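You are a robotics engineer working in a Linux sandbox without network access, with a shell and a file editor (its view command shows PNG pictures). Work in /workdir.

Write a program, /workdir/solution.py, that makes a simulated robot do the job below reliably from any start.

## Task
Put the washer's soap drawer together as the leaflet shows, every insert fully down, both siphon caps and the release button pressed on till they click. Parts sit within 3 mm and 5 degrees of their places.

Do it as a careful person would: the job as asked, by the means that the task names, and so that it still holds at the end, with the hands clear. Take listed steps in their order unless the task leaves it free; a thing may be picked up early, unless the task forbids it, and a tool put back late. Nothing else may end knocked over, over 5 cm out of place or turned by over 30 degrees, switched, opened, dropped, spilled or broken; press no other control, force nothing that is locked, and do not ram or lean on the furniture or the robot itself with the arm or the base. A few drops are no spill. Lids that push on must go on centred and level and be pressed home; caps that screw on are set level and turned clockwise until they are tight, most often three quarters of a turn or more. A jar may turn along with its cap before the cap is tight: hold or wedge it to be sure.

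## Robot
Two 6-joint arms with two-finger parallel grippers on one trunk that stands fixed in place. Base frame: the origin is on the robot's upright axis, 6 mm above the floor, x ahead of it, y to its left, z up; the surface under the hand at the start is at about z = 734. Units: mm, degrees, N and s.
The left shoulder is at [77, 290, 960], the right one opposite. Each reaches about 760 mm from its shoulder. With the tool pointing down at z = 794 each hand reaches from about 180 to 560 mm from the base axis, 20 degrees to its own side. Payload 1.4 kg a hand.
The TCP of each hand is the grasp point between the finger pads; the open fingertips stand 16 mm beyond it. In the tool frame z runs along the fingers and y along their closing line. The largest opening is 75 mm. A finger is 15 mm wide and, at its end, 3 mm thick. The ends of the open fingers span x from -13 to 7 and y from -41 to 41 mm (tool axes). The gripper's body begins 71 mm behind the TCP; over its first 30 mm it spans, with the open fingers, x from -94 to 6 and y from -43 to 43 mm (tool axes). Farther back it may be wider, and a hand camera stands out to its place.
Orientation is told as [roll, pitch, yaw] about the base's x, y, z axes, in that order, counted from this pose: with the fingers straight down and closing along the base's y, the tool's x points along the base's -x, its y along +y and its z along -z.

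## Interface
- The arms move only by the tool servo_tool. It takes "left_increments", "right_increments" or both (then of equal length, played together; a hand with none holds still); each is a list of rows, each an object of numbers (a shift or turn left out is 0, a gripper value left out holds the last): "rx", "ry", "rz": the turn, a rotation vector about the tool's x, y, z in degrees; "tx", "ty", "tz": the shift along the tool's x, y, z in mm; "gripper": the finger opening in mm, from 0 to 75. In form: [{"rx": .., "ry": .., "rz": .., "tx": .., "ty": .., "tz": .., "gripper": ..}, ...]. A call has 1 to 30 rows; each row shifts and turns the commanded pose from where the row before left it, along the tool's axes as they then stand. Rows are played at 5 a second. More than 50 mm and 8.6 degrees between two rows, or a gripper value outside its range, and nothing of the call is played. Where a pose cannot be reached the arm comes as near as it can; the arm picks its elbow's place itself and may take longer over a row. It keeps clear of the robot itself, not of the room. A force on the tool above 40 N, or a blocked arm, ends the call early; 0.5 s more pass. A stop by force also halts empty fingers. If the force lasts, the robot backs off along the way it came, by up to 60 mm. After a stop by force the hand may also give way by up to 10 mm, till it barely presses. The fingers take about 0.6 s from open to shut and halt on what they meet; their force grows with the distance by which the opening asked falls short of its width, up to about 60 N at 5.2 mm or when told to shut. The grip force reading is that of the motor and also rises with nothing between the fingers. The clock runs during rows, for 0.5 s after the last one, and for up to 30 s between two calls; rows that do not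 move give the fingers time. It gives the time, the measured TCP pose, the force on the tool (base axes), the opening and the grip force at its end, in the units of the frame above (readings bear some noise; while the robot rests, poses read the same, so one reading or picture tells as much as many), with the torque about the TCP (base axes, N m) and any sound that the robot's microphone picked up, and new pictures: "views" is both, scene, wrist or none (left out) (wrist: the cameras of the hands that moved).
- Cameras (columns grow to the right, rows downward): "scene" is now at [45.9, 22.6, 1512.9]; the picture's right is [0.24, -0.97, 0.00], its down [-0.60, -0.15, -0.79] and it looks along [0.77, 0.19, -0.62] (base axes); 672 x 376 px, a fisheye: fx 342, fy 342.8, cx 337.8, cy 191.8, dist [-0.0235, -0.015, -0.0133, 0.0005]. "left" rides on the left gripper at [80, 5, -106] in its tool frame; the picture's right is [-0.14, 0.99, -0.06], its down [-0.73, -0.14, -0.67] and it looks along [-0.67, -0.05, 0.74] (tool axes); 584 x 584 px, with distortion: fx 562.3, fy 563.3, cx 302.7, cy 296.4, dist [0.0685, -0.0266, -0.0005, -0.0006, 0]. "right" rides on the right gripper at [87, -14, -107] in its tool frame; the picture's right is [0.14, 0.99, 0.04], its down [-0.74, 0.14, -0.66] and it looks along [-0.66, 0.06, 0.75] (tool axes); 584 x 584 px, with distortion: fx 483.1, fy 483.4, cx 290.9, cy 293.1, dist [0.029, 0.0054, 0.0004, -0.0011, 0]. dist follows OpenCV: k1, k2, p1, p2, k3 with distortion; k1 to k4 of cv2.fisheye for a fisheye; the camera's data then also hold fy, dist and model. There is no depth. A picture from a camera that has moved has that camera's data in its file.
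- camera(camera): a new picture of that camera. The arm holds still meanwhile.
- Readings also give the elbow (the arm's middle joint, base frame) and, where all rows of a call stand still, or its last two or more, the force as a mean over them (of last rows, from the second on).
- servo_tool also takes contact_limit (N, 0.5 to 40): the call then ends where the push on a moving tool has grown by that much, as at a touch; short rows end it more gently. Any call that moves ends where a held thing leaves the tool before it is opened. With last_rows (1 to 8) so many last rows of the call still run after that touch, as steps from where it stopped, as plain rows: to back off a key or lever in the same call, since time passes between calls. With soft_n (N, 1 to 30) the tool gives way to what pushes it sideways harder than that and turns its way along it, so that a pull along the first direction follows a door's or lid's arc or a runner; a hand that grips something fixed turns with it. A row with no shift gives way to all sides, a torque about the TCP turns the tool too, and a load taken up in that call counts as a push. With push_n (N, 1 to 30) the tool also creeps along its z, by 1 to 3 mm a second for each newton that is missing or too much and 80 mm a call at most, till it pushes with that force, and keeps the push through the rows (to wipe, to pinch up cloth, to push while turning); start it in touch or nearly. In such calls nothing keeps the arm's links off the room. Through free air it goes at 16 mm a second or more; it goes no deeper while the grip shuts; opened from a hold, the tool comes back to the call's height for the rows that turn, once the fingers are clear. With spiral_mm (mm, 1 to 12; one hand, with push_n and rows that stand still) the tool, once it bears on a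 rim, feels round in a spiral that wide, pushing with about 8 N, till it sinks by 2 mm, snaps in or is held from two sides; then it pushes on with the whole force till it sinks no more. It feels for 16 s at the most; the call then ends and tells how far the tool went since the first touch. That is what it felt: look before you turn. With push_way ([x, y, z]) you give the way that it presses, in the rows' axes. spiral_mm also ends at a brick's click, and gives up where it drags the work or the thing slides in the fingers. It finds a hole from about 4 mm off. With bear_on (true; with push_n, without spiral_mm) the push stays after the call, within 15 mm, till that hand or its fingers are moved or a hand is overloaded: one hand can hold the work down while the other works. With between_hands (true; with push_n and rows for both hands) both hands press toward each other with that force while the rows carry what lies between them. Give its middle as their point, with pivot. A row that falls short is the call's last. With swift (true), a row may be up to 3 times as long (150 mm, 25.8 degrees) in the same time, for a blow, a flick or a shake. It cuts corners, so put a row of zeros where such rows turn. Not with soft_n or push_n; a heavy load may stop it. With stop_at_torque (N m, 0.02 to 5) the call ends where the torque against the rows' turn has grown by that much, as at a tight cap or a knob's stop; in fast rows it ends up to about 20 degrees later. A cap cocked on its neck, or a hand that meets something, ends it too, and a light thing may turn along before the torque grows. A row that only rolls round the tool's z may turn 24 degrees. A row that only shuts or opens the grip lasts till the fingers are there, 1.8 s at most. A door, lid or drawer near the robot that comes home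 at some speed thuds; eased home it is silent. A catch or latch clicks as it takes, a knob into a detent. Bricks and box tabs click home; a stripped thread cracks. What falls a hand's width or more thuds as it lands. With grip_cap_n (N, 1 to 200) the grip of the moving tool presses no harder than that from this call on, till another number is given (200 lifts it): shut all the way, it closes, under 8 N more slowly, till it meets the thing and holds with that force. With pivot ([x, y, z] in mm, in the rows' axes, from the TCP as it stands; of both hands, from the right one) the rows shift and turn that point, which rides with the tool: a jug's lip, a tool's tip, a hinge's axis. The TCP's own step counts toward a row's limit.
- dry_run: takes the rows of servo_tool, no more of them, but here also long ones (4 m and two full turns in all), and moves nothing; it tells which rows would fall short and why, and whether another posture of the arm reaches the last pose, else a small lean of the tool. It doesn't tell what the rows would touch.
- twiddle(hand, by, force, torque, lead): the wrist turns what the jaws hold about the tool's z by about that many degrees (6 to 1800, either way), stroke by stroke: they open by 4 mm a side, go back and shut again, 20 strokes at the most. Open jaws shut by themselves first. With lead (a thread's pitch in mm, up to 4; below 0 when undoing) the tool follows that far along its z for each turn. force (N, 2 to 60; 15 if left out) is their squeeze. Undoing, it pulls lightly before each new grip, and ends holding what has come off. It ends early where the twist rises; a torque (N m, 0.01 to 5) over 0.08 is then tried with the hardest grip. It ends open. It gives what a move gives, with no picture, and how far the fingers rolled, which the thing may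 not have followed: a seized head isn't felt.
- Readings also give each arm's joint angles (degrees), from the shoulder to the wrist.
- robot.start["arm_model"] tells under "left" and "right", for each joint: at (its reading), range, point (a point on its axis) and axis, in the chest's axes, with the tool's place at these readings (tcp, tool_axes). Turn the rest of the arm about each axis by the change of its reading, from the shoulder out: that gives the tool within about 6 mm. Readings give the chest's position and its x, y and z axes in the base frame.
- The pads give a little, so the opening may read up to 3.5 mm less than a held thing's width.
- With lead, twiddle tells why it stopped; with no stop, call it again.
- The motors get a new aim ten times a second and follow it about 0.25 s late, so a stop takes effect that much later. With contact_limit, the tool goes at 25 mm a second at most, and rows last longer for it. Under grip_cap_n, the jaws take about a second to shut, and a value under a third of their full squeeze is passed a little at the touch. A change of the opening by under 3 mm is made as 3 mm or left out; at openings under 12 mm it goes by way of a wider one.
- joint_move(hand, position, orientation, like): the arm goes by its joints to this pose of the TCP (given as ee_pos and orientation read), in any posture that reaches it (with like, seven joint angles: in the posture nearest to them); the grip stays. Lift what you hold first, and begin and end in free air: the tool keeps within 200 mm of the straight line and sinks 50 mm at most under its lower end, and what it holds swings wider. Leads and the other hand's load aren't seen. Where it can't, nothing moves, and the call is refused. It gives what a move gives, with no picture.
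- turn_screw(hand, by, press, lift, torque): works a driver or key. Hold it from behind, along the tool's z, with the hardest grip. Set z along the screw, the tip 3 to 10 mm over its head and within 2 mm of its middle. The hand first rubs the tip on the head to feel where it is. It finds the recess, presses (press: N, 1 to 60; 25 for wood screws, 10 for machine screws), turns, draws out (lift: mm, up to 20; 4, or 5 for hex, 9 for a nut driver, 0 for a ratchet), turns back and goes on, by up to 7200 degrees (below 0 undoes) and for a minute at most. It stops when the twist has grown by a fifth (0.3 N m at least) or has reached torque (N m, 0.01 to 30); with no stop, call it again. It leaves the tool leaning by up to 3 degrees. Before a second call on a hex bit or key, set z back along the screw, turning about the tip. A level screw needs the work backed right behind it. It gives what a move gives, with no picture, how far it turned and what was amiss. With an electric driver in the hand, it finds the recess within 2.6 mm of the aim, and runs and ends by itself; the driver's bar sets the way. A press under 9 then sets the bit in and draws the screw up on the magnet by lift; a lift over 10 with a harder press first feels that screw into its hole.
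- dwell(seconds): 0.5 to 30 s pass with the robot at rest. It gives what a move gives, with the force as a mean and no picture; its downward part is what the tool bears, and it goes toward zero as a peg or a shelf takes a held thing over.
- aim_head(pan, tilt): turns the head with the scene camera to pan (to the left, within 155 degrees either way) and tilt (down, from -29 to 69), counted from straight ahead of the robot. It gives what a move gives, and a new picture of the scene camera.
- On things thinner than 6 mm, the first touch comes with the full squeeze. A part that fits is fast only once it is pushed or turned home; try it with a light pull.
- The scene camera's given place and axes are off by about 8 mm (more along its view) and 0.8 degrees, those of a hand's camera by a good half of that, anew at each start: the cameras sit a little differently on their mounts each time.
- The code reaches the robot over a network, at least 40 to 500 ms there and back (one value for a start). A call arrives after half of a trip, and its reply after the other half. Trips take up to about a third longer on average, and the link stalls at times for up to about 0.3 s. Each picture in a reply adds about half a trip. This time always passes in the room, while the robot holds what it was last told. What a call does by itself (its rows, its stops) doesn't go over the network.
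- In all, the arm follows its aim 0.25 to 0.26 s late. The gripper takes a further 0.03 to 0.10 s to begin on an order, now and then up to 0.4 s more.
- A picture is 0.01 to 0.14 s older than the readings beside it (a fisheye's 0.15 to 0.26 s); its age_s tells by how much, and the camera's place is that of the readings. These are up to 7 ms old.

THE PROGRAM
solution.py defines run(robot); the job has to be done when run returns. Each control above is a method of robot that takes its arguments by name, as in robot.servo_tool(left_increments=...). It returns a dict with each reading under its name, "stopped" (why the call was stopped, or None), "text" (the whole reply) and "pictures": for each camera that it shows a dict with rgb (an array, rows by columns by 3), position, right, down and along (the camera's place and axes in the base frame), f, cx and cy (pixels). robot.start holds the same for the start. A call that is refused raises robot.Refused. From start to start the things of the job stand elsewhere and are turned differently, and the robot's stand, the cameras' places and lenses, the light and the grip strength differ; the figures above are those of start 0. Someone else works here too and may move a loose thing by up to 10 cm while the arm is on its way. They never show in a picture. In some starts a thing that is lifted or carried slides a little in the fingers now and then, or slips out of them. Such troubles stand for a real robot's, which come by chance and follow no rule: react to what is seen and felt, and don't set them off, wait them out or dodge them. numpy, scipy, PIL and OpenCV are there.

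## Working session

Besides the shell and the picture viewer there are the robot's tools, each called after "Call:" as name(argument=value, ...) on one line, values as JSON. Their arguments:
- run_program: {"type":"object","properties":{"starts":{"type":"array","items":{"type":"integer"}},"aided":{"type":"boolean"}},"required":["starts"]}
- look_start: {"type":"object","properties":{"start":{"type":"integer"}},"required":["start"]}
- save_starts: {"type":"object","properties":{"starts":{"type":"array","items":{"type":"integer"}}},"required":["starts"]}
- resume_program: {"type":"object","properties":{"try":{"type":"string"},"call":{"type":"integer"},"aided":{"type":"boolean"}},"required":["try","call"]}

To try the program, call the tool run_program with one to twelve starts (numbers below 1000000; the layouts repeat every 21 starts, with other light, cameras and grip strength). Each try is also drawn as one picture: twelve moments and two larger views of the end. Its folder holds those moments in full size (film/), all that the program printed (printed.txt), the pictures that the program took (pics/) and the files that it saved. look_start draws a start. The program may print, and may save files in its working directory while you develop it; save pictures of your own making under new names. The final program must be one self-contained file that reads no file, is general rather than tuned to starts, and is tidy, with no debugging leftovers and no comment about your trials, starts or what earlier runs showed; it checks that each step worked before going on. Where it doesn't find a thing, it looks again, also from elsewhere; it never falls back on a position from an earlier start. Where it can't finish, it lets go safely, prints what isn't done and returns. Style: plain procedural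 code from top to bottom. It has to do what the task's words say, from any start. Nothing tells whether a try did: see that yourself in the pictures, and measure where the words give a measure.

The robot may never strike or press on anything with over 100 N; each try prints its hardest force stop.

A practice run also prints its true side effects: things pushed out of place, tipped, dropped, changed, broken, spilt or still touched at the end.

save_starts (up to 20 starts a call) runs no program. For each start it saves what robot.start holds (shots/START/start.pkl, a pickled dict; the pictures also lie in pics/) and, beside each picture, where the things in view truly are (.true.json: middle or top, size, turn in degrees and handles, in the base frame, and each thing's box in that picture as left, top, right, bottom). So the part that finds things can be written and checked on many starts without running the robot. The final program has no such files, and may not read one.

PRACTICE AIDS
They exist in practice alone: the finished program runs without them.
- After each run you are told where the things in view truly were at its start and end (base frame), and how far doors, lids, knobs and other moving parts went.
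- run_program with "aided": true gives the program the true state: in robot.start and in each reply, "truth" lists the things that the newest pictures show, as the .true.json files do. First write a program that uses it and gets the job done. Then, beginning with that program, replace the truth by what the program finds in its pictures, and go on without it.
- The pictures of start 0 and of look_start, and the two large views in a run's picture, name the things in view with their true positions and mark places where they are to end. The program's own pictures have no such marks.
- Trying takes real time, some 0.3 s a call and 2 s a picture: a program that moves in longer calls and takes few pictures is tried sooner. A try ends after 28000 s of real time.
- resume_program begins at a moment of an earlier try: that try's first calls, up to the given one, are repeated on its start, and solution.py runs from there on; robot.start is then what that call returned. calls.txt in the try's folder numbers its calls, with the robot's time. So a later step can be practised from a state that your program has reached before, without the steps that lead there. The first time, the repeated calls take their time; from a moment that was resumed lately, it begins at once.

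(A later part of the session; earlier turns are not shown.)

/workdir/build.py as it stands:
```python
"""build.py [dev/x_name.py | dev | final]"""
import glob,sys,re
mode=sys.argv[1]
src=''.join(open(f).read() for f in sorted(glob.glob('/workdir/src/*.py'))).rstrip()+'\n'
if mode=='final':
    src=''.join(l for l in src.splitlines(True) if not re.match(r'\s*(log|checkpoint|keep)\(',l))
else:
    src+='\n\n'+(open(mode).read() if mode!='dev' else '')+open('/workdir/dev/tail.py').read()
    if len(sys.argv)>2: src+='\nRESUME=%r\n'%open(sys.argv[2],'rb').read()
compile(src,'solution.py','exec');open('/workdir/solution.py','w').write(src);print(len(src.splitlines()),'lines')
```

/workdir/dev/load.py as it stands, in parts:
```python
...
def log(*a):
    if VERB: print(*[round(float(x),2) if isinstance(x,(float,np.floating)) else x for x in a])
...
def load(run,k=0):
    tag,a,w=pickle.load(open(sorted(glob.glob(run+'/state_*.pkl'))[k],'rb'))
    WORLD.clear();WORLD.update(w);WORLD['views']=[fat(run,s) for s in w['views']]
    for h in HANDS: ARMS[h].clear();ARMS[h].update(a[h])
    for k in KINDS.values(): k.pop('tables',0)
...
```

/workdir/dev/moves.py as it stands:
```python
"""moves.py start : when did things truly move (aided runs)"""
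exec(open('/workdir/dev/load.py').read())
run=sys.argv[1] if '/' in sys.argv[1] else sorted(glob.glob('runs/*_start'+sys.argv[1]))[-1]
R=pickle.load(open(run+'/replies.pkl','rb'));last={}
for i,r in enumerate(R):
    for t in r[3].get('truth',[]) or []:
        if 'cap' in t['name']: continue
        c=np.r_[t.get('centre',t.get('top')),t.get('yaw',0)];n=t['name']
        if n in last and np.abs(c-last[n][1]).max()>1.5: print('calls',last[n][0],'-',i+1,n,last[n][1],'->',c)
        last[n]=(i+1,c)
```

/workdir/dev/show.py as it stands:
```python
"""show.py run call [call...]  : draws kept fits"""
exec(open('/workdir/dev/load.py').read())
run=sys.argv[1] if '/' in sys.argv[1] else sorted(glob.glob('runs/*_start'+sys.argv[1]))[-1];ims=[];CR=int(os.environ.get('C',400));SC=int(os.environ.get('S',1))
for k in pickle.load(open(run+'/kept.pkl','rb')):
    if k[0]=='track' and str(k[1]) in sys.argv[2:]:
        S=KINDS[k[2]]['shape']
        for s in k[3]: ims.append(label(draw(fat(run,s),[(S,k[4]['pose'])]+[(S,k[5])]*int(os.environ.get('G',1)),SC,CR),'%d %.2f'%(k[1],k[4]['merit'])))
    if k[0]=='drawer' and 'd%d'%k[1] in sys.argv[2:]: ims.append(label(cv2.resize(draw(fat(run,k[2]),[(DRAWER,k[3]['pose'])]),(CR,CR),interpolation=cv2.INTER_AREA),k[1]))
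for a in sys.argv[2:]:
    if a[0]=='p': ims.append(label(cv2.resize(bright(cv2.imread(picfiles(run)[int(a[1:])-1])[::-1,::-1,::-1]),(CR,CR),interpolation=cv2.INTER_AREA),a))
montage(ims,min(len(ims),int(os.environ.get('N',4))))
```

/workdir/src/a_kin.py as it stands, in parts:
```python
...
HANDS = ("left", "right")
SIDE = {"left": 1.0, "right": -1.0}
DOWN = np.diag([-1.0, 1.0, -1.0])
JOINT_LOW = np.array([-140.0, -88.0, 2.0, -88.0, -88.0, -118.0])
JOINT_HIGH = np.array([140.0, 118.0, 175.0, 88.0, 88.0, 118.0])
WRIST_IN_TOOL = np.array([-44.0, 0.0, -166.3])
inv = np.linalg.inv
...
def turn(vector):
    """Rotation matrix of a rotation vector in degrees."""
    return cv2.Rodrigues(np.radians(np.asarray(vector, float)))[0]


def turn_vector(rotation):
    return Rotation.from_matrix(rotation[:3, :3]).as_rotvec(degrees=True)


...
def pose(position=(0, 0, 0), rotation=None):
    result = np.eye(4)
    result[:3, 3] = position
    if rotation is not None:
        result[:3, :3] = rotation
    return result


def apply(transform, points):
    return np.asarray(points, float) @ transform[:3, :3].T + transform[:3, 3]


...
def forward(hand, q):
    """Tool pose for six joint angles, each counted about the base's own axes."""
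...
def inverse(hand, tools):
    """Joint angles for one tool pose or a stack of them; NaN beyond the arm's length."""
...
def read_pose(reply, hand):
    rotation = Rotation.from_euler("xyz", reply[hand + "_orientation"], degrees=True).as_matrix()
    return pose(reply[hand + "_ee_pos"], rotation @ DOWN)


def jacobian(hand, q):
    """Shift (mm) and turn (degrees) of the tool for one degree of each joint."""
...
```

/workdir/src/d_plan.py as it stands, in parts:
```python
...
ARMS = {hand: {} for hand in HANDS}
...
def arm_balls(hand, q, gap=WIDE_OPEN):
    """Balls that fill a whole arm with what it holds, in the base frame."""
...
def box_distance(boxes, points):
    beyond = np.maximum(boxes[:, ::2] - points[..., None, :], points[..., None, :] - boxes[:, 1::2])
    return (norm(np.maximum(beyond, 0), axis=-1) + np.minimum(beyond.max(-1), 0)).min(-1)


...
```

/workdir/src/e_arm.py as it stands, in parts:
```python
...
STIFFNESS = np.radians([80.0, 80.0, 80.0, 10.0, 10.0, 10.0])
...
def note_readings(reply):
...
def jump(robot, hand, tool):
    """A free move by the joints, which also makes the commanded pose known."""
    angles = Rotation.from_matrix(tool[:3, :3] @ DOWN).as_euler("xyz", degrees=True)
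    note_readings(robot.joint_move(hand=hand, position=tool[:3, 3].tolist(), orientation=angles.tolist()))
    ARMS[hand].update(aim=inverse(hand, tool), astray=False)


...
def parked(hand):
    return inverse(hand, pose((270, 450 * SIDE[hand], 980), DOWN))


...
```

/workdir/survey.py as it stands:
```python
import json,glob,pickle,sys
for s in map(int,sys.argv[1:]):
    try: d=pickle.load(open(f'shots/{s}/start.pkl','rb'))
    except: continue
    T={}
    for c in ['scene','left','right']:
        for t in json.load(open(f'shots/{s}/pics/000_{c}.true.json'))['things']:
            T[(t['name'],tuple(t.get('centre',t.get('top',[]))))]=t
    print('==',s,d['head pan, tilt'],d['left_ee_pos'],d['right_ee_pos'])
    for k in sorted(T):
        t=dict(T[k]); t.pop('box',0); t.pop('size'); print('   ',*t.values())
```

```bash
cd /workdir && awk '/checkpoint divider/{f=1} f' runs/015_start7/log.txt | grep -v "tour\|spot\|   end" | cut -c1-130 | grep -v "drawer \(left\|right\)\|feel\|push" | sed -n 1,32p; for r in runs/01[01]_* runs/015_start[037]; do echo $r; python dev/moves.py $r | head -3; done; python survey.py 1 3 7 | head -40
```

```text
175/35 checkpoint divider
177/36 inspect divider 0.53 [ 4.9 -5.   4.2 -6.8 -6.7  4.9]
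177/36 PLAN divider divider right 3.9 True 29.0 [-45, -40] [580.7  49.  757.6] [ 507.9 -139.7  758.1]
180/37 take divider 0.1 175 [0.9 1.3 0.1 0.7 1.3 1.6]
180/37 TROUBLE the divider is not where it should be
180/37 checkpoint divider
189/40 inspect divider 0.54 [ 3.8 -3.7  3.2 -6.1 -6.5  4.3]
191/41 inspect divider 0.53 [-0.2  0.3  0.   0.2  0.2 -0.2]
191/41 PLAN divider divider right 4.56 True 29.0 [-45, -40] [579.7  50.3 758.1] [ 507.9 -139.7  758.1]
194/42 take divider 0.28 124 [-1.8  3.1 -0.2  4.6  0.8  4.1]
194/42 TROUBLE the divider is not where it should be
194/42 checkpoint divider
203/45 inspect divider 0.53 [ 5.  -4.3  3.  -6.1 -6.4  4.3]
205/46 inspect divider 0.55 [-0.4  0.3  0.2  0.   0.4 -0.3]
205/46 PLAN divider divider right 5.29 True 29.0 [-44, -40] [580.3  49.6 757.5] [ 507.9 -139.7  758.1]
208/47 take divider 0.31 168 [-2.5  3.3 -0.3  4.5  0.6  4.2]
208/47 TROUBLE the divider is not where it should be
208/47 checkpoint divider
217/50 inspect divider 0.51 [ 6.8 -5.3  2.9 -5.7 -5.9  4.6]
219/51 inspect divider 0.52 [-1.   0.9  1.  -0.   0.3 -0.5]
219/51 PLAN divider divider right 5.97 True 29.0 [-44, -40] [580.1  49.7 757.3] [ 507.9 -139.7  758.1]
222/52 take divider 0.36 163 [-3.1  3.4 -0.4  5.1  0.1  4.3]
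226/52 gripped 2.1 [ 1.6  0.1 -1.9 -0.2 -0.1  0.3]
231/54 in hand 2 0.55 289 [-6.1 -0.1 -2.   0.3  4.2  0.2]
239/54 lined up [-0.8  2.   0.  -1.6 -1.2  0.2] [ 1.1  2.6  5.5 -0.7  1.8 -0.1]
241/56 in hand 2 0.59 292 [ 0.1 -0.1 -1.7  0.1  0.8 -0.1]
248/56 lined up [ 0.1  0.7  0.  -1.8 -2.2  0.1] [ 0.1  1.2  4.3 -1.8  1.9 -0. ]
262/56 relaxed [ 1.2  1.   6.1  0.   0.3 -0. ]
268/58 in hand 2 0.57 275 [-0.3  0.2  1.6  0.  -1.4 -0. ]
270/58 lined up [ 0.5 -0.2  0.  -0.2 -0.8 -0.2] [-0.9  1.   4.9 -0.2  0.5  0.2]
272/60 in hand 2 0.56 295 [ 0.1 -0.1 -1.2  0.   2.  -0.1]
279/60 lined up [-0.8  1.6  0.  -2.6 -2.2  0.1] [ 1.1  1.9  3.2 -2.   2.7 -0. ]
runs/010_start1
runs/010_start4
runs/011_start105
runs/011_start107
runs/011_start108
runs/011_start110
runs/011_start111
runs/011_start113
runs/011_start115
runs/011_start116
runs/011_start120
runs/011_start122
runs/011_start124
runs/011_start125
runs/015_start0
runs/015_start3
calls 273 - 274 grey divider [416. 260. 779.  77.] -> [417. 260. 829.  77.]
calls 275 - 276 grey divider [417. 260. 829.  77.] -> [480.  19. 848.  92.]
calls 279 - 280 grey divider [480.  19. 848.  92.] -> [483.  19. 830.  93.]
runs/015_start7
calls 225 - 226 grey divider [575.  64. 785. 100.] -> [576.  62. 785. 108.]
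calls 226 - 227 grey divider [576.  62. 785. 108.] -> [575.  61. 822. 108.]
calls 227 - 228 grey divider [575.  61. 822. 108.] -> [ 513. -137.  840.   88.]
== 1 [-6.3, 68.8] [255.2, 469.2, 967.6] [266.4, -455.5, 966.3]
    blue grille [627.0, -194.0, 755.0] 32.0 0 [744.0, 767.0]
    blue siphon cap [558.0, -153.0, 752.0] 157.0 89 [741.0, 762.0]
    blue siphon cap [658.0, 280.0, 740.0] -6.0 89 [729.0, 750.0]
    front panel [444.0, 279.0, 777.0] -46.0 0 [744.0, 810.0]
    green liquid gate [558.0, 236.0, 775.0] 97.0 0 [744.0, 806.0]
    grey divider [454.0, 224.0, 775.0] 97.0 0 [744.0, 806.0]
    yellow strainer [426.0, -277.0, 769.0] 109.0 12 [732.0, 806.0]
== 3 [15.9, 68.8] [293.1, 156.6, 972.5] [309.7, -115.6, 973.2]
    blue grille [554.0, -236.0, 759.0] -178.0 0 [748.0, 771.0]
    blue siphon cap [554.0, -9.0, 756.0] 21.0 90 [748.0, 764.0]
    blue siphon cap [620.0, -171.0, 756.0] -135.0 90 [748.0, 764.0]
    drawer work board [493.0, 24.0, 749.0] -87.0 0 [736.0, 762.0]
    front panel [540.0, 337.0, 781.0] 43.0 0 [748.0, 814.0]
    green liquid gate [516.0, 222.0, 779.0] 92.0 0 [748.0, 810.0]
    grey divider [416.0, 261.0, 779.0] 77.0 0 [748.0, 810.0]
    orange release button [398.0, -234.0, 755.0] 169.0 0 [748.0, 762.0]
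    soap drawer [454.0, 10.0, 772.0] -87.0 0 [748.0, 796.0]
    yellow strainer [468.0, -283.0, 779.0] -69.0 0 [748.0, 810.0]
== 7 [-34.4, 68.8] [298.5, 397.5, 978.7] [290.2, -266.7, 1017.7]
    blue grille [546.0, -421.0, 766.0] 177.0 0 [754.0, 777.0]
    blue siphon cap [522.0, -324.0, 762.0] 169.0 89 [751.0, 773.0]
    blue siphon cap [632.0, -245.0, 762.0] -94.0 88 [751.0, 773.0]
    drawer work board [523.0, -135.0, 755.0] -92.0 0 [742.0, 768.0]
    front panel [447.0, 183.0, 787.0] 21.0 0 [754.0, 820.0]
    green liquid gate [466.0, 88.0, 785.0] 88.0 0 [754.0, 816.0]
    grey divider [575.0, 63.0, 785.0] 100.0 0 [754.0, 816.0]
    orange release button [436.0, -451.0, 761.0] -101.0 0 [754.0, 768.0]
    soap drawer [482.0, -144.0, 778.0] -92.0 0 [754.0, 802.0]
    yellow strainer [444.0, -522.0, 773.0] 137.0 0 [742.0, 804.0]Traceback (most recent call last):
  File "/workdir/dev/moves.py", line 4, in <module>
    R=pickle.load(open(run+'/replies.pkl','rb'));last={}
                  ~~~~^^^^^^^^^^^^^^^^^^^^^^^^^
FileNotFoundError: [Errno 2] No such file or directory: 'runs/011_start110/replies.pkl'
Traceback (most recent call last):
  File "/workdir/dev/moves.py", line 4, in <module>
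    R=pickle.load(open(run+'/replies.pkl','rb'));last={}
                  ~~~~^^^^^^^^^^^^^^^^^^^^^^^^^
FileNotFoundError: [Errno 2] No such file or directory: 'runs/011_start111/replies.pkl'
Traceback (most recent call last):
  File "/workdir/dev/moves.py", line 4, in <module>
    R=pickle.load(open(run+'/replies.pkl','rb'));last={}
                  ~~~~^^^^^^^^^^^^^^^^^^^^^^^^^
FileNotFoundError: [Errno 2] No such file or directory: 'runs/011_start113/replies.pkl'
Traceback (most recent call last):
  File "/workdir/dev/moves.py", line 4, in <module>
    R=pickle.load(open(run+'/replies.pkl','rb'));last={}
                  ~~~~^^^^^^^^^^^^^^^^^^^^^^^^^
FileNotFoundError: [Errno 2] No such file or directory: 'runs/011_start116/replies.pkl'
Traceback (most recent call last):
  File "/workdir/dev/moves.py", line 4, in <module>
    R=pickle.load(open(run+'/replies.pkl','rb'));last={}
                  ~~~~^^^^^^^^^^^^^^^^^^^^^^^^^
FileNotFoundError: [Errno 2] No such file or directory: 'runs/011_start125/replies.pkl'
```

```bash
cd /workdir && cp -r src /tmp/src_bak2 && cat > dev/x_body.py <<'E'
def run(robot):
    note_readings(robot.start)
    for hand in HANDS:
        jump(robot,hand,forward(hand,parked(hand)))
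    rng=np.random.default_rng(0);out=[]
    for n in range(220):
        hand=HANDS[n%2]
        for _ in range(3000):
            y=rng.uniform(-150,520)*SIDE[hand];z=rng.uniform(735,900) if n%3 else rng.uniform(735,760)
            R=turn(Z*rng.uniform(-120,120))@turn(Y*rng.uniform(-62,45))@DOWN
            T=[pose((x,y,z),R) for x in np.linspace(420,170,26)]
            Q=inverse(hand,np.array(T));ok=((Q>JOINT_LOW+2)&(Q<JOINT_HIGH-2)).all(1)
            if ok[-14:].all(): break
        first=len(ok)-np.argmin(np.r_[ok[::-1],False])
        T=T[first:];Q=Q[first:]
        path=[forward(hand,q) for q in np.linspace(parked(hand),Q[0],5)]+T[1:]
        rows=[dict(zip(("tx","ty","tz","rx","ry","rz"),np.r_[c[:3,3],turn_vector(c)].tolist())) for c in (inv(a)@b for a,b in zip(path,path[1:]))]
        try: r=robot.dry_run(**{hand+'_increments':rows});t=r['text']
        except robot.Refused as e: t='refused '+str(e)
        out.append((hand,path,t))
        if n<3: print(t[:700])
    pickle.dump(out,open('body.pkl','wb'))
E
python build.py dev/x_body.py
```

```text
1862 lines
```

Call:
run_program(starts=[0], aided=true)

```text
start 0: the program ran to its end; ended at 22 s after 222 calls; force stops 0; side effects: none; picture: runs/016_start0/film.png
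truly, at the start (base frame, mm): grey divider middle [515.0, 223.0, 776.0], turned -86.0 degrees; green liquid gate middle [420.0, 195.0, 776.0], turned -105.0 degrees; yellow strainer middle [394.0, -291.0, 776.0], turned 13.0 degrees; blue grille middle [547.0, -324.0, 757.0], turned 18.0 degrees; front panel middle [520.0, 337.0, 778.0], turned 139.0 degrees; blue siphon cap middle [489.0, 191.0, 753.0], turned 123.0 degrees; blue siphon cap middle [555.0, -238.0, 753.0], turned -161.0 degrees; orange release button middle [466.0, -212.0, 752.0], turned -131.0 degrees; soap drawer middle [450.0, -14.0, 769.0], turned -86.0 degrees; drawer work board middle [489.0, 0.0, 746.0], turned -86.0 degrees
truly, at the end (base frame, mm): grey divider middle [515.0, 223.0, 776.0], turned -86.0 degrees; green liquid gate middle [420.0, 195.0, 776.0], turned -105.0 degrees; yellow strainer middle [394.0, -291.0, 776.0], turned 13.0 degrees; blue grille middle [547.0, -324.0, 757.0], turned 18.0 degrees; front panel middle [520.0, 337.0, 778.0], turned 139.0 degrees; blue siphon cap middle [489.0, 191.0, 753.0], turned 123.0 degrees; blue siphon cap middle [555.0, -238.0, 753.0], turned -161.0 degrees; orange release button middle [466.0, -212.0, 752.0], turned -131.0 degrees
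left hand would fall short: row 29 (row 29: the arm would meet the robot's body; short by 8.0 mm and 0.0 degrees; no clear posture reaches the last pose from here; it does with the tool turned by [-14.0, 5.0, 3.0] degrees about the base axes)
right hand would fall short: row 27, 28, 29 (row 27: the arm would meet the robot's body; short by 12.0 mm and 0.0 degrees; no clear posture reaches the last pose from here; it does with the tool turned by [-15.0, 4.0, 0.0] degrees about the base axes)
left hand would fall short: row 25, 26, 27, 28, 29 (row 25: the arm would meet the robot's body; short by 6.0 mm and 0.0 degrees; no clear posture reaches the last pose from here)
calls 222 pics 0 sim 2 real 32 wait 31
```

```bash
cd /workdir && cat > dev/b1.py <<'E'
exec(open('/workdir/dev/load.py').read())
load('runs/015_start0')
B=pickle.load(open('runs/016_start0/body.pkl','rb'))
good=[];bad=[]
for hand,path,t in B:
    m=re.search(r"\(row (\d+): ([^;]*)",t)
    if m and 'body' not in m[2]: print(t[:200]);continue
    k=int(m[1]) if m else len(path)
    if k<6: print('early',t[:100]);continue
    good+=[(hand,inverse(hand,T)) for T in path[max(5,k-4):k]]
    if m: bad.append((hand,inverse(hand,path[k])))
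print(len(good),len(bad))
def pts(hand,q):
    heading=turn(Z*q[0]);sh=np.array([60,300*SIDE[hand],960])+heading@(20,0,0);el=sh+heading@turn(Y*q[1])@(0,0,264);w=el+heading@turn(Y*(q[1]+q[2]-90))@(245,0,60)
    T=forward(hand,q);m=np.array([1,SIDE[hand],1])
    return w*m,apply(T,WRIST_IN_TOOL)*m,apply(T,(-44,0,-82))*m,apply(T,ARMS[hand]['mount'][:3,3])*m,T[:3,3]*m
np.set_printoptions(precision=0)
for h,q in sorted(bad,key=lambda b:pts(*b)[1][1]): print(h[0],q[:3].astype(int),*[p.astype(int) for p in pts(h,q)])
pickle.dump((good,bad),open('/tmp/gb.pkl','wb'))
E
python dev/b1.py | awk 'NR%2==1' | head -70
```

```text
Traceback (most recent call last):
  File "/workdir/dev/b1.py", line 2, in <module>
    load('runs/015_start0')
    ~~~~^^^^^^^^^^^^^^^^^^^
  File "<string>", line 17, in load
KeyError: 'views'
```

```bash
cd /workdir && sed -i "s/for s in w\['views'\]\]/for s in w.get('views',[])]/" dev/load.py && python dev/b1.py | awk 'NR%2==1' | head -70
```

```text
880 181
l [-71  57  80] [ 206 -126  963] [ 206 -126  889] [ 259 -108  825] [ 153 -135  764] [ 280 -101  735]
l [-65  59  70] [ 257 -129  981] [ 251 -117  908] [ 237 -106  826] [151 -30 878] [190 -70 755]
r [66 50 85] [ 231 -100  992] [ 234 -106  919] [ 237 -112  835] [187  12 844] [220 -79 749]
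r [60 52 83] [279 -83 988] [285 -94 915] [309 -96 834] [177 -70 816] [290 -94 743]
l [-65  45  99] [223 -62 976] [234 -88 908] [ 229 -125  832] [255  -6 802] [ 230 -122  739]
r [64 48 91] [243 -79 986] [244 -81 912] [233 -90 829] [ 125 -159  870] [ 190 -126  755]
l [-69  38  98] [ 196  -72 1028] [198 -75 954] [210 -75 871] [ 85 -71 879] [180 -76 783]
r [ 60  42 102] [250 -39 986] [262 -60 916] [289 -75 838] [183   2 807] [280 -70 745]
r [ 67  40 113] [193 -25 963] [206 -56 897] [264 -64 837] [158 -34 758] [290 -68 747]
l [-65  37 100] [ 223  -53 1024] [223 -53 950] [227 -52 866] [108 -87 887] [190 -66 782]
r [65 49 95] [229 -74 965] [217 -48 897] [218 -12 820] [235  98 895] [219  61 765]
r [ 72  14 118] [ 153    7 1091] [ 167  -34 1032] [185 -81 964] [156  34 902] [189 -93 872]
r [ 62  21 117] [ 208   14 1059] [221 -10 991] [277  -9 928] [165   3 854] [299  -9 838]
l [-54  34 105] [ 277   -2 1027] [273   3 953] [245  -6 874] [142 -33 942] [180 -29 813]
r [ 68  36 137] [155  56 935] [174   7 883] [234 -22 832] [155  33 738] [269 -39 748]
l [-56  31 116] [ 247   17 1008] [249  14 934] [235   1 852] [146 -69 907] [190 -41 783]
l [-50  33 118] [274  43 993] [282  34 920] [251  -5 853] [194 -65 948] [199 -73 814]
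r [ 53  46 110] [276   8 940] [250  42 880] [235  91 812] [221 185 908] [209 171 773]
l [-50  39 125] [258  61 944] [266  51 871] [243  16 798] [184 -56 882] [200 -50 749]
r [ 58   9 130] [ 200   71 1071] [210  55 999] [217  35 918] [187 166 903] [210  55 827]
r [ 57  24 141] [193  93 974] [215  58 913] [227  10 844] [213 130 783] [229  -1 752]
l [-54  28 127] [237  55 993] [233  60 919] [230  66 835] [189 179 871] [210 112 757]
l [-72   4 133] [ 136   62 1084] [ 136   61 1010] [177  73 937] [ 59  48 899] [180  73 844]
r [ 54  19 132] [ 218   74 1019] [226  63 947] [236  50 864] [169 167 858] [220  72 775]
l [-42  36 118] [304  71 972] [302  73 898] [298  74 814] [177  92 847] [250  77 735]
l [-54  16 141] [ 202  103 1010] [222  75 944] [286  86 890] [186  78 813] [319  92 803]
r [ 51  11 140] [ 211  111 1029] [232  84 964] [260  55 889] [184 158 845] [259  56 796]
l [-47  34 124] [273  69 971] [257  86 901] [238 106 821] [168 188 886] [190 154 758]
r [ 43  24 135] [255 112 989] [272  95 919] [306  91 842] [180 120 806] [300  91 749]
l [-47  35 151] [197 151 924] [235 109 876] [226  36 836] [245 116 741] [220 -14 758]
r [ 51  13 131] [ 231   87 1051] [211 112 984] [207 155 911] [212 260 995] [199 233 862]
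l [-47  22 141] [228 117 987] [225 120 913] [232 132 829] [297 230 875] [260 182 756]
r [ 51  42 143] [204 115 906] [188 135 836] [216 185 774] [270 250 879] [260 262 744]
l [-39  24 130] [ 281  118 1002] [257 138 934] [238 170 859] [196 259 937] [200 235 805]
r [ 39  23 149] [226 163 965] [244 148 895] [233  99 827] [274 211 764] [229  86 735]
r [ 58 -25 153] [ 131  183 1096] [ 146  157 1028] [181 140 953] [ 75 211 910] [180 140 860]
r [ 39  -5 145] [ 212  175 1071] [213 175 997] [225 189 915] [127  97 904] [209 171 825]
r [ 33  20 146] [249 174 980] [248 175 906] [236 159 824] [151  68 875] [200 109 755]
r [ 31  35 149] [240 189 926] [252 181 853] [236 131 788] [194  49 886] [209  50 751]
l [-27  35 133] [305 170 945] [272 187 881] [236 210 808] [162 267 892] [170 252 759]
l [-35 -22 150] [ 180  213 1100] [ 196  201 1028] [202 172 949] [184 296 931] [200 184 857]
r [ 22  17 143] [ 279  211 1000] [291 206 927] [307 207 844] [172 214 839] [279 205 756]
l [-23  34 146] [266 208 932] [243 219 863] [231 260 790] [215 351 875] [209 336 742]
l [-24  13 155] [230 222 987] [230 222 913] [231 221 829] [179 333 854] [210 259 747]
l [-22  13 154] [237 227 990] [227 231 917] [225 257 837] [225 366 900] [219 324 773]
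l [-21 -22 144] [ 207  241 1125] [ 229  233 1055] [255 227 975] [135 263 961] [240 230 883]
r [ 19   1 152] [ 237  237 1032] [239 237 958] [230 207 879] [182 100 946] [210 139 819]
r [ 22 -18 151] [ 204  240 1088] [ 202  241 1014] [206 257 931] [160 131 924] [200 232 842]
l [-19 -19 152] [ 202  250 1084] [ 202  250 1010] [202 251 925] [232 370 952] [209 294 843]
l [-16 -25 147] [ 199  258 1117] [ 206  256 1043] [211 249 960] [140 352 973] [190 276 873]
l [-27 -61 169] [  95  282 1066] [ 139  259 1012] [173 207 954] [124 298 883] [190 182 866]
l [ -8  23 143] [296 265 975] [269 269 907] [245 304 834] [199 385 919] [199 369 785]
l [ -9 -22 153] [ 199  276 1087] [ 223  272 1017] [252 280 938] [129 258 920] [239 277 846]
l [ -5 -46 167] [ 129  293 1065] [ 169  289 1002] [194 226 953] [167 316 869] [209 189 869]
r [  2  -8 158] [ 214  292 1037] [217 291 963] [219 291 879] [ 97 346 895] [179 304 795]
r [  1  -7 159] [ 213  296 1032] [223 296 959] [235 282 877] [162 395 867] [219 301 787]
l [  0   6 144] [ 281  300 1037] [262 300 965] [241 282 886] [155 218 951] [190 236 823]
r [ -1 -10 141] [ 257  305 1102] [ 246  305 1029] [234 307 946] [111 346 985] [180 318 871]
r [ -2 -13 154] [ 218  307 1064] [215 307 990] [210 334 910] [206 454 972] [199 402 847]
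r [ -3 -14 158] [ 206  309 1053] [209 309 979] [216 249 921] [219 356 839] [219 220 832]
l [  9  14 152] [258 332 991] [248 331 917] [234 357 838] [190 453 906] [199 418 777]
r [-10  32 156] [241 333 932] [239 333 858] [228 379 788] [220 478 879] [209 459 745]
r [-19 -28 158] [ 171  340 1079] [ 159  335 1006] [177 264 966] [172 345 859] [189 214 889]
l [ 13  36 143] [290 356 927] [270 351 856] [239 393 790] [200 463 887] [189 463 753]
l [ 16  14 156] [234 350 981] [240 352 908] [245 361 824] [178 255 835] [229 331 737]
l [ 17  30 159] [224 352 936] [230 354 862] [223 397 791] [217 488 878] [210 477 744]
r [-15  26 146] [278 361 959] [266 358 886] [246 382 808] [183 480 877] [199 437 749]
r [-22  -1 153] [ 228  369 1037] [223 367 963] [222 354 879] [201 227 920] [219 298 805]
l [ 22  13 151] [246 376 995] [247 376 921] [236 406 843] [270 287 820] [240 398 750]
```

```bash
cd /workdir && cat > dev/b2.py <<'E'
exec(open('/workdir/dev/load.py').read())
load('runs/015_start0')
good,bad=pickle.load(open('/tmp/gb.pkl','rb'))
G=[arm_balls(h,q)[:-4] for h,q in good];Bd=[arm_balls(h,q)[:-4] for h,q in bad]
res=[]
for x1 in range(130,215,5):
  for top in (800,830,860,900,950):
    for x2 in range(100,x1+1,10):
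        bx=np.array([(-150,x1,-520,520,0,top),(-150,x2,-380,380,0,1150)],float)
        b=np.array([(box_distance(bx,a[:,:3])-a[:,3]).min() for a in Bd])
        if (b>0).sum()<=2:
            g=np.array([(box_distance(bx,a[:,:3])-a[:,3]).min() for a in G[::3]]);res.append(((g<0).mean(),(b>0).sum(),x1,top,x2,b.max()))
for r in sorted(res)[:12]: print(r)
print(sorted(q[2] for h,q in good)[-5:])
E
python dev/b2.py
```

```text
(np.float64(0.37755102040816324), np.int64(2), 165, 860, 100, np.float64(7.6906112947520455))
(np.float64(0.3979591836734694), np.int64(0), 165, 860, 110, np.float64(-1.4677987498690186))
(np.float64(0.42517006802721086), np.int64(0), 165, 860, 120, np.float64(-1.4677987498690186))
(np.float64(0.445578231292517), np.int64(2), 170, 860, 100, np.float64(7.6906112947520455))
(np.float64(0.4523809523809524), np.int64(0), 165, 860, 130, np.float64(-1.4677987498690186))
(np.float64(0.46598639455782315), np.int64(0), 170, 860, 110, np.float64(-2.3093887052479545))
(np.float64(0.47959183673469385), np.int64(0), 165, 860, 140, np.float64(-1.4677987498690186))
(np.float64(0.4897959183673469), np.int64(2), 165, 900, 100, np.float64(7.6906112947520455))
(np.float64(0.4931972789115646), np.int64(0), 170, 860, 120, np.float64(-5.401785304906582))
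(np.float64(0.5), np.int64(0), 165, 900, 110, np.float64(-1.4677987498690186))
(np.float64(0.5102040816326531), np.int64(0), 165, 900, 120, np.float64(-1.4677987498690186))
(np.float64(0.5204081632653061), np.int64(0), 170, 860, 130, np.float64(-6.467798749869019))
[np.float64(167.23552149557386), np.float64(167.6146053076993), np.float64(168.21049521359961), np.float64(168.63842685031355), np.float64(169.02657969031628)]
```

```bash
cd /workdir && for r in runs/014_start0 runs/015_start3 runs/015_start7; do echo $r; awk '/checkpoint divider/{exit} 1' $r/log.txt | grep "feel\|relaxed\|RESULT" | cut -c1-100 | head -40; done
```

```text
runs/014_start0
42/9   feel 0 [2.3 3.3 9.5 1.1 0.  0.3] [0. 0. 0. 0.] [-0.6  1.5  1.1]
43/9   feel 0 [0.1 0.8 1.5 0.2 0.6 0.3] [0. 0. 0. 0.] [-3.9  2.1  0.7]
44/9   feel 0 [-0.8 -0.8 -4.2 -0.3  0.9  0.3] [0. 0. 0. 0.] [-0.4  1.4  0.7]
57/9 relaxed [-0.8 -0.5  0.9  0.3  0.2  0. ]
63/11 RESULT first siphon cap 0.67 [ 0.2 -0.4  0.7 -1.4 -0.5  0. ]
133/23   feel 0 [-0.7  2.7  7.6 -0.1  1.  -0.2] [0. 0. 0. 0.] [-6.  -3.7  0.2]
134/23   feel 0 [-0.1  1.4  2.4 -0.6  0.7 -0.1] [0. 0. 0. 0.] [-2.9 -2.1  0. ]
135/23   feel 0 [-0.7  1.4  0.3 -0.7  0.7 -0.1] [0. 0. 0. 0.] [-0.9 -0.1  1.6]
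136/23   feel 0 [-0.7  1.4  0.2 -0.7  0.7 -0.1] [0. 0. 0. 0.] [-0.6 -1.   3.3]
137/23   feel 1 [ 0.6 -0.6 -7.1 -1.4  0.3 -0.2] [0.  0.  0.3 0. ] [-2.9 -1.1  1. ]
151/23 relaxed [ 0.9  0.4  0.4 -0.2  0.2 -0.2]
157/25 RESULT second siphon cap 0.41 [ 0.2 -0.2  0.8  0.4  0.4  0. ]
183/31   feel 0 [-0.5  0.5  0.8 -0.7  1.1 -0. ] [0. 0. 0. 0.] [-4.8 -1.4  0.7]
184/31   feel 0 [ 0.1 -0.9 -3.4 -1.2  1.  -0.1] [0. 0. 0. 0.] [-4.  -0.2  2. ]
199/31 relaxed [ 1.1 -0.1 -1.6 -0.7  0.4 -0.2]
205/33 RESULT release button 0.61 [ 0.6 -0.2  0.5 -0.1 -0.1  0. ]
runs/015_start3
170/51   feel 0 [ 1.6  1.5  3.6 -1.2 -1.8 -0.1] [0. 0. 0. 0.] [-1.7  1.2  0.9]
171/51   feel 0 [ 1.1  0.6  1.5 -1.4 -1.7 -0.1] [0. 0. 0. 0.] [-3.8  1.   2.1]
172/51   feel 0 [ 1.3  0.5  1.3 -1.4 -1.7 -0.1] [0. 0. 0. 0.] [-3.5  2.1  2.2]
173/51   feel 0 [ 1.4  0.4  1.  -1.5 -1.7 -0.1] [0. 0. 0. 0.] [-4.4  2.8  4.4]
174/51   feel 1 [ 1.2  0.4  1.2 -1.4 -1.5 -0.2] [0.  0.  0.1 0. ] [-2.3  1.5  3.8]
175/51   feel 1 [ 0.6  0.   1.1 -1.5 -1.5 -0.1] [0.  0.  0.2 0.3] [-4.7  2.5  3.1]
176/51   feel 1 [ 1.   0.9  1.1 -1.3 -1.5 -0.2] [0.  0.  0.2 0.3] [-2.   0.8  4.4]
177/51   feel 1 [ 0.1  0.2  1.  -1.6 -1.3 -0.1] [0.  0.  0.  0.4] [-5.8  2.8  3.4]
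178/51   feel 2 [ 1.4  0.6  0.8 -1.5 -1.6 -0.1] [-0.2  0.1  0.   0.4] [-2.3  1.6  4.2]
179/51   feel 2 [ 1.2  0.   0.9 -1.5 -1.5 -0.2] [-0.2  0.1  0.1  0.4] [-3.3  2.   3.4]
180/51   feel 3 [ 0.7  1.5  1.3 -1.3 -1.4 -0.1] [0.  0.1 0.1 0.7] [ 1.5 -1.4  5. ]
181/51   feel 3 [-0.1  0.7  1.1 -1.4 -1.2 -0.1] [0.  0.1 0.2 0.7] [-3.4  1.5  3.5]
182/51   feel 3 [ 1.3  0.9  0.9 -1.3 -1.3 -0.2] [0.  0.1 0.2 0.7] [-2.6  1.3  3.2]
183/51   feel 3 [-0.1  0.9  0.9 -1.3 -1.  -0.2] [0.  0.1 0.2 0.8] [-6.7  3.6  3.2]
184/51   feel 4 [-3.  -0.3 -3.  -1.5 -0.2 -0.3] [0.  0.1 0.4 0.6] [-1.7  1.4  2.2]
185/51   feel 4 [-1.5 -0.6 -8.9 -1.7 -0.5  0. ] [-0.2 -0.   0.4  0.6] [-2.2  0.8  1.1]
193/51 relaxed [-2.   0.7  0.6 -0.   0.1  0.2]
199/53 RESULT first siphon cap 0.63 [ 0.1  0.1  0.9 -0.  -0.6  0. ] ['snap']
251/61   feel 0 [-0.  -0.9 -2.  -1.4 -0.3 -0.1] [0. 0. 0. 0.] [-1.9 -1.9 -0.2]
252/61   feel 0 [-0.2 -1.6 -9.2 -1.8 -0.5 -0.1] [0. 0. 0. 0.] [-2.4 -2.1  2.1]
259/61 relaxed [ 0.6  0.4  1.  -0.2  0.3 -0.2]
265/63 RESULT second siphon cap 0.58 [ 0.4  0.   0.7  0.3 -0.5  0. ] ['snap']
runs/015_start7
93/23   feel 0 [ 0.3 -0.6  0.8 -0.3 -2.5  0.3] [0. 0. 0. 0.] [-5.7 -2.8  1.7]
94/23   feel 0 [ 1.1 -1.4 -6.5 -0.8 -2.8  0.3] [0. 0. 0. 0.] [-3.4 -0.9  1. ]
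103/23 relaxed [ 0.1 -0.5  1.1  0.3 -0.1 -0. ]
109/25 RESULT first siphon cap 0.56 [-0.  -0.1  0.9  0.4  0.3  0. ] ['snap']
160/33   feel 0 [-0.9  1.   2.4 -0.2 -1.3  0.3] [0. 0. 0. 0.] [-2.8 -1.2  2. ]
161/33   feel 0 [-1.4 -0.3 -2.7 -0.7 -1.5  0.4] [0. 0. 0. 0.] [-1.3 -0.4  1.1]
162/33   feel 0 [-1.4 -1.2 -9.6 -1.1 -1.6  0.4] [0. 0. 0. 0.] [-2.3 -0.4  0.7]
169/33 relaxed [-0.7  0.2  0.7  0.3 -0.2  0.3]
175/35 RESULT second siphon cap 0.52 [ 0.3 -0.2  1.1  0.3  0.3 -0. ] ['snap']
```

```bash
cd /workdir && cat > dev/w1.py <<'E'
exec(open('/workdir/dev/load.py').read())
for run in sorted(glob.glob('runs/015_start[137]')):
  R=pickle.load(open(run+'/replies.pkl','rb'))
  L=open(run+'/log.txt').read();skip={int(x) for x in re.findall(r'^(\d+)/\d+ +(?:feel|push|relaxed|down)',L,re.M)}
  for h in HANDS:
    last=None;D=[]
    for i,(n,aim,k,r) in enumerate(R,1):
        if h+'_ee_pos' not in r: continue
        q=inverse(h,read_pose(r,h))
        if last is not None and n=='servo_tool' and k[0].startswith(h) and i not in skip and np.abs((aim[h]-last)[:3]).max()<.5: D.append(np.r_[aim[h]-last,q-last])
        last=q
    D=np.array(D)
    for j in (3,4):
        d=D[np.abs(D[:,j])>.3][:,[j,6+j]];d=d[np.argsort(d[:,0])];d=d[np.linspace(0,len(d)-1,min(len(d),22)).astype(int)]
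        print(run[-1],h[0],j,' '.join('%.2f>%.2f'%tuple(x) for x in d))
E
python dev/w1.py
```

```text
1 l 3 -2.22>-0.04 -1.87>0.07 -1.66>-0.22 -1.37>-1.21 -1.27>-0.73 -1.23>0.23 -1.19>-0.52 -1.02>-0.30 -1.01>-0.09 -1.01>-0.61 -0.98>-0.14 -0.92>-0.69 -0.88>-0.21 -0.79>-0.25 0.86>0.72 0.93>0.13 0.95>0.03 1.09>0.13 1.15>0.83 1.16>0.58 1.20>0.49 1.39>0.83
1 l 4 -1.79>0.02 -1.68>0.03 -1.50>-0.04 -1.20>-0.01 -1.19>-0.27 -1.05>-0.45 -0.99>-0.06 -0.92>-0.29 -0.92>-0.08 0.65>-0.00 0.77>-0.07 0.90>-0.00 1.01>0.38 1.05>0.29 1.07>0.44 1.08>0.37 1.33>0.90 1.44>0.64 1.59>0.82 1.68>0.72 1.68>1.02 2.11>1.24
1 r 3 -3.54>16.77 -3.07>-0.17 -2.03>0.05 -1.68>-0.40 -1.22>0.17 -0.81>-0.09 -0.62>0.20 -0.41>1.15 0.53>18.72 0.65>0.09 0.72>17.33 0.78>0.03 0.83>0.06 0.90>0.07 1.23>-0.03 1.34>13.15 1.58>1.94 1.75>18.14 1.82>15.04 2.06>14.92 2.30>4.98 2.30>17.09
1 r 4 -1.77>-0.26 -1.29>0.03 -1.03>-0.28 -0.92>-0.20 0.94>0.06 1.06>0.28 2.01>2.88 2.45>1.65 2.69>1.58 2.69>-0.00 2.90>0.06 3.09>0.02 3.30>0.35 3.42>1.22 3.49>0.13 3.70>1.84 3.82>2.53 3.89>-0.08 4.10>0.96 4.29>0.37 4.38>1.21 4.89>0.03
3 l 3 -1.65>-0.49 -1.53>-0.78 -1.21>-0.11 -1.15>-0.81 -1.06>-0.20 -0.85>-0.00 -0.75>-0.61 -0.69>0.00 -0.66>-0.36 -0.52>-0.16 -0.33>0.20 0.36>0.08 0.50>0.15 0.59>0.83 0.73>0.30 0.73>0.85 0.77>0.25 0.96>0.88 1.16>-0.06 1.34>0.50 1.53>-0.08 2.02>-0.01
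3 l 4 -1.73>-0.91 -1.33>-0.72 -1.06>-0.31 -1.01>-0.50 -0.99>-0.10 -0.88>-0.32 -0.82>-0.04 -0.67>-0.21 -0.64>-0.31 -0.58>-0.15 0.82>0.01 0.85>0.35 0.86>0.04 0.88>0.22 0.93>0.19 0.96>0.48 0.99>0.07 1.04>0.25 1.05>0.51 1.08>0.27 1.16>0.46 1.75>1.07
3 r 3 -1.97>-0.02 -1.68>0.10 -1.66>-0.28 -1.32>0.11 -1.22>-0.94 -1.10>-0.06 -1.08>-0.39 -1.01>-0.70 -0.97>-0.10 -0.95>-0.40 -0.95>-0.08 -0.85>0.21 -0.83>-0.41 -0.82>-0.46 -0.70>-0.06 -0.66>0.03 0.75>1.02 0.75>0.39 0.75>0.89 0.96>-0.33 1.09>1.53 1.51>0.98
3 r 4 -3.53>-0.02 -3.03>-0.12 -2.59>-0.13 -2.09>-0.12 -1.71>-1.06 -1.60>-0.73 -1.54>-0.01 -1.38>-0.35 -1.30>-0.30 -1.27>-0.63 -1.20>-0.48 -1.12>-0.21 -1.08>-0.26 -1.01>-0.31 -0.92>-0.37 -0.86>-0.14 -0.81>-0.04 0.88>0.15 0.97>0.10 1.05>0.20 1.13>0.30 2.06>0.95
7 l 3 -6.49>-0.72 -6.09>-0.52 -5.29>-0.04 -4.78>-2.05 -4.71>-1.84 -4.49>-1.64 -4.09>0.22 -1.95>9.14 -0.77>0.56 -0.56>5.27 -0.35>5.86 1.04>0.27 1.34>8.19 1.58>11.35 1.74>0.14 1.82>9.06 1.94>0.00 2.06>9.79 2.30>10.66 2.54>10.96 2.74>0.00 3.54>0.00
7 l 4 -3.53>0.00 -3.13>0.00 -2.73>0.00 -1.93>0.00 -1.53>0.02 -0.85>-0.58 -0.54>-0.86 0.68>0.12 0.76>0.08 0.86>0.18 0.93>0.12 1.13>0.14 1.36>0.28 1.52>0.01 1.58>0.55 1.65>0.54 1.95>0.59 2.80>-0.00 3.20>0.17 4.00>0.95 4.37>1.21 4.80>1.71
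7 r 3 -1.89>-0.61 -1.49>-0.62 -1.28>-0.50 -1.10>-0.47 -1.09>-0.36 -0.50>-0.02 -0.43>-0.01 -0.43>-0.19 -0.32>-0.01 -0.31>0.03 0.63>-0.08 0.78>0.06 1.10>1.17
7 r 4 -2.14>-1.52 -1.80>-1.00 -1.57>-0.82 -1.05>-0.54 -1.00>-0.65 -0.90>-0.25 -0.90>-0.38 -0.82>-0.12 0.86>0.30 1.27>0.84 1.73>0.83
```

```bash
cd /workdir && cat > dev/w2.py <<'E'
exec(open('/workdir/dev/load.py').read())
np.set_printoptions(precision=2)
run='runs/015_start3';h='left'
R=pickle.load(open(run+'/replies.pkl','rb'));prev=None
for i,(n,aim,k,r) in enumerate(R,1):
    if h+'_ee_pos' not in r: continue
    if 280<=i<=298 or 523<=i<=535:
        q=inverse(h,read_pose(r,h));J=jacobian(h,q)
        tau=np.degrees(J[:3].T@np.array(r[h+'_ft_force']))/1000+J[3:].T@np.array(r[h+'_torque'])
        e=q-tau/STIFFNESS-aim[h]
        print(i,n[:3],'err',e,'cart',J@e,'step',(J@(aim[h]-prev)).round(1))
    prev=aim[h]
E
python dev/w2.py
```

```text
280 ser err [-0.13 -0.92 -0.93 -0.52  0.09 -0.54] cart [ 5.98 -4.64 12.49 -1.1  -2.05 -0.63] step [  1.5   2.1 -32.2   1.3   1.    1.1]
281 ser err [-0.1   0.21  0.82  5.1  -0.09 -0.62] cart [-22.06  13.55  -7.83   3.45   5.15  -0.72] step [ 5.  -4.1 16.6 -0.7 -2.2 -0.9]
282 ser err [-0.06  0.61  1.05  5.87  0.04 -0.79] cart [-25.76  17.03 -12.73   4.38   6.25  -0.81] step [-3.8  2.4 -0.9  0.7  0.8  0. ]
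283 ser err [-0.34  0.35  1.    1.59 -0.57 -0.87] cart [-12.45   3.15  -8.4    1.38   2.74  -1.31] step [-2.4 -1.5 -0.  -0.4  0.6  0.7]
284 ser err [-0.11  0.66  0.82  2.24  0.37 -0.74] cart [-11.89   8.44 -10.55   2.54   2.89  -0.74] step [-1.8  1.3 -1.   0.3  0.4 -0.6]
285 ser err [-0.2   0.93  1.55  6.77 -0.33 -0.81] cart [-32.6   18.72 -18.08   5.03   7.88  -1.06] step [-0.8  0.5 -0.1  0.2  0.1 -0.1]
286 ser err [-0.17  1.15  1.37  6.67 -0.67 -0.86] cart [-32.29  17.73 -19.03   4.73   8.02  -1.15] step [-0.1  2.  -0.1  0.6 -0.1  0.1]
287 ser err [ 0.12  0.08  0.39 -1.71  0.51 -0.05] cart [ 5.95 -0.84 -1.99 -0.25 -1.31  0.18] step [-2.3 -2.2 -0.1 -0.9  0.9 -0.2]
290 ser err [ 0.28 -0.09 -0.15 -1.25  1.54 -0.09] cart [ 9.01  2.53  1.72  0.46 -2.07  0.53] step [ 4.4 -3.4  0.2 -1.  -1.  -0. ]
291 ser err [-0.15 -0.41  0.03 -0.9  -0.05 -0.22] cart [ 2.83 -3.49  3.67 -0.69 -1.04 -0.37] step [ 4.6 -1.2  0.6 -0.1 -1.2  0.2]
292 ser err [-0.14 -0.27 -0.3  -0.93 -0.03  0.3 ] cart [ 4.06 -4.47  4.1  -0.92 -1.23  0.14] step [ 0.   0.3 -0.   0.  -0.  -0. ]
293 ser err [-0.24 -1.88 -0.67 -8.86 -0.47  0.94] cart [ 34.83 -27.83  22.44  -6.89  -9.26   0.57] step [ -4.9   3.2 -18.    1.5   2.2  -0. ]
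294 ser err [-0.15 -1.43  0.38 -1.21 -0.18 -0.04] cart [ 4.02 -4.79 10.87 -1.37 -1.79 -0.22] step [-0.5  0.  -2.1  0.1  0.2  0. ]
295 ser err [-0.38 -1.38  0.38 -1.88 -0.35  0.28] cart [ 4.92 -8.69 10.7  -1.94 -2.21 -0.18] step [-0.4  0.  -3.   0.1  0.3 -0. ]
296 ser err [-0.19 -1.53  0.16 -5.82 -0.94  1.11] cart [ 19.98 -19.27  14.46  -5.    -5.47   0.68] step [ 1.5  2.4 -0.4  1.  -0.6  0.2]
297 ser err [ 0.14 -1.37 -1.13 -8.71 -0.68  1.  ] cart [ 36.78 -25.81  20.15  -6.96  -8.99   0.96] step [ 0.5  0.9 -0.   0.3 -0.2  0.2]
298 ser err [-0.17 -1.19  0.37 -0.24 -1.2  -0.07] cart [-1.51 -4.98  8.66 -1.54 -0.24 -0.51] step [ 1.1  0.8 -0.3  0.3 -0.   0.1]
523 ser err [-0.4  -1.22 -0.65 -2.46 -0.21 -0.29] cart [ 11.03 -11.31  11.19  -2.49  -3.55  -0.71] step [ -0.3  -0.7 -10.3  -0.6   0.9   0.9]
524 ser err [ 0.12 -0.37 -0.37 -1.69 -0.23 -0.2 ] cart [ 8.23 -4.81  3.86 -1.48 -1.93 -0.1 ] step [ 4.6  0.3 10.3  0.5 -2.2  0. ]
527 ser err [-0.13 -0.4  -0.79 -3.26 -1.17  0.32] cart [ 12.98 -13.83   5.81  -3.41  -3.11   0.1 ] step [-0.1  0.6  0.8  0.1 -0.1 -0.7]
528 ser err [-0.25 -0.67 -1.05 -6.74 -0.87  0.86] cart [ 26.78 -23.22   7.72  -5.37  -6.62   0.54] step [ 0.1  0.3 -0.   0.2 -0.  -0.1]
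529 ser err [ 0.01  0.37  0.43  3.4  -0.05 -0.44] cart [-14.5    9.53  -3.79   2.26   3.55  -0.44] step [ 1.  -3.3  0.2 -0.7 -0.3 -0.2]
530 ser err [ 0.11 -0.66 -0.97 -7.11  0.23  0.4 ] cart [ 31.13 -18.44   6.38  -4.55  -7.47   0.52] step [-4.1  2.7  0.7  0.6  1.1  0.1]
531 ser err [ 0.06 -0.22 -0.46 -1.29  0.06  0.26] cart [ 7.19 -4.04  3.11 -1.03 -1.69  0.32] step [ 3.3 -2.1 -0.4 -0.6 -0.8 -0.1]
532 ser err [ 0.13 -0.05 -0.12 -0.47  0.51 -0.13] cart [ 3.65  0.72  0.55  0.09 -0.82  0.04] step [ 1.3 -0.8  0.2 -0.2 -0.3 -0. ]
533 ser err [ 0.03 -0.    0.16  1.02  0.61 -0.39] cart [-3.18  4.75 -0.64  1.18  0.65 -0.3 ] step [-4.9  0.7  0.5 -0.   1.3  0. ]
534 ser err [-0.28 -1.48 -0.6  -6.03 -0.53  0.69] cart [ 24.16 -20.4   11.9   -4.86  -6.52   0.37] step [  0.4   2.1 -16.3   1.3   0.8   0. ]
535 ser err [-0.11 -0.86 -0.74 -4.42 -0.56  0.35] cart [ 18.89 -15.28   7.94  -3.73  -4.76   0.21] step [-0.8  1.6 -6.9  0.6  0.3  0.1]
```

```bash
cd /workdir && G=0 S=2 C=400 N=4 python dev/show.py 3 522 549 505 558
```

```text
(no output)
```

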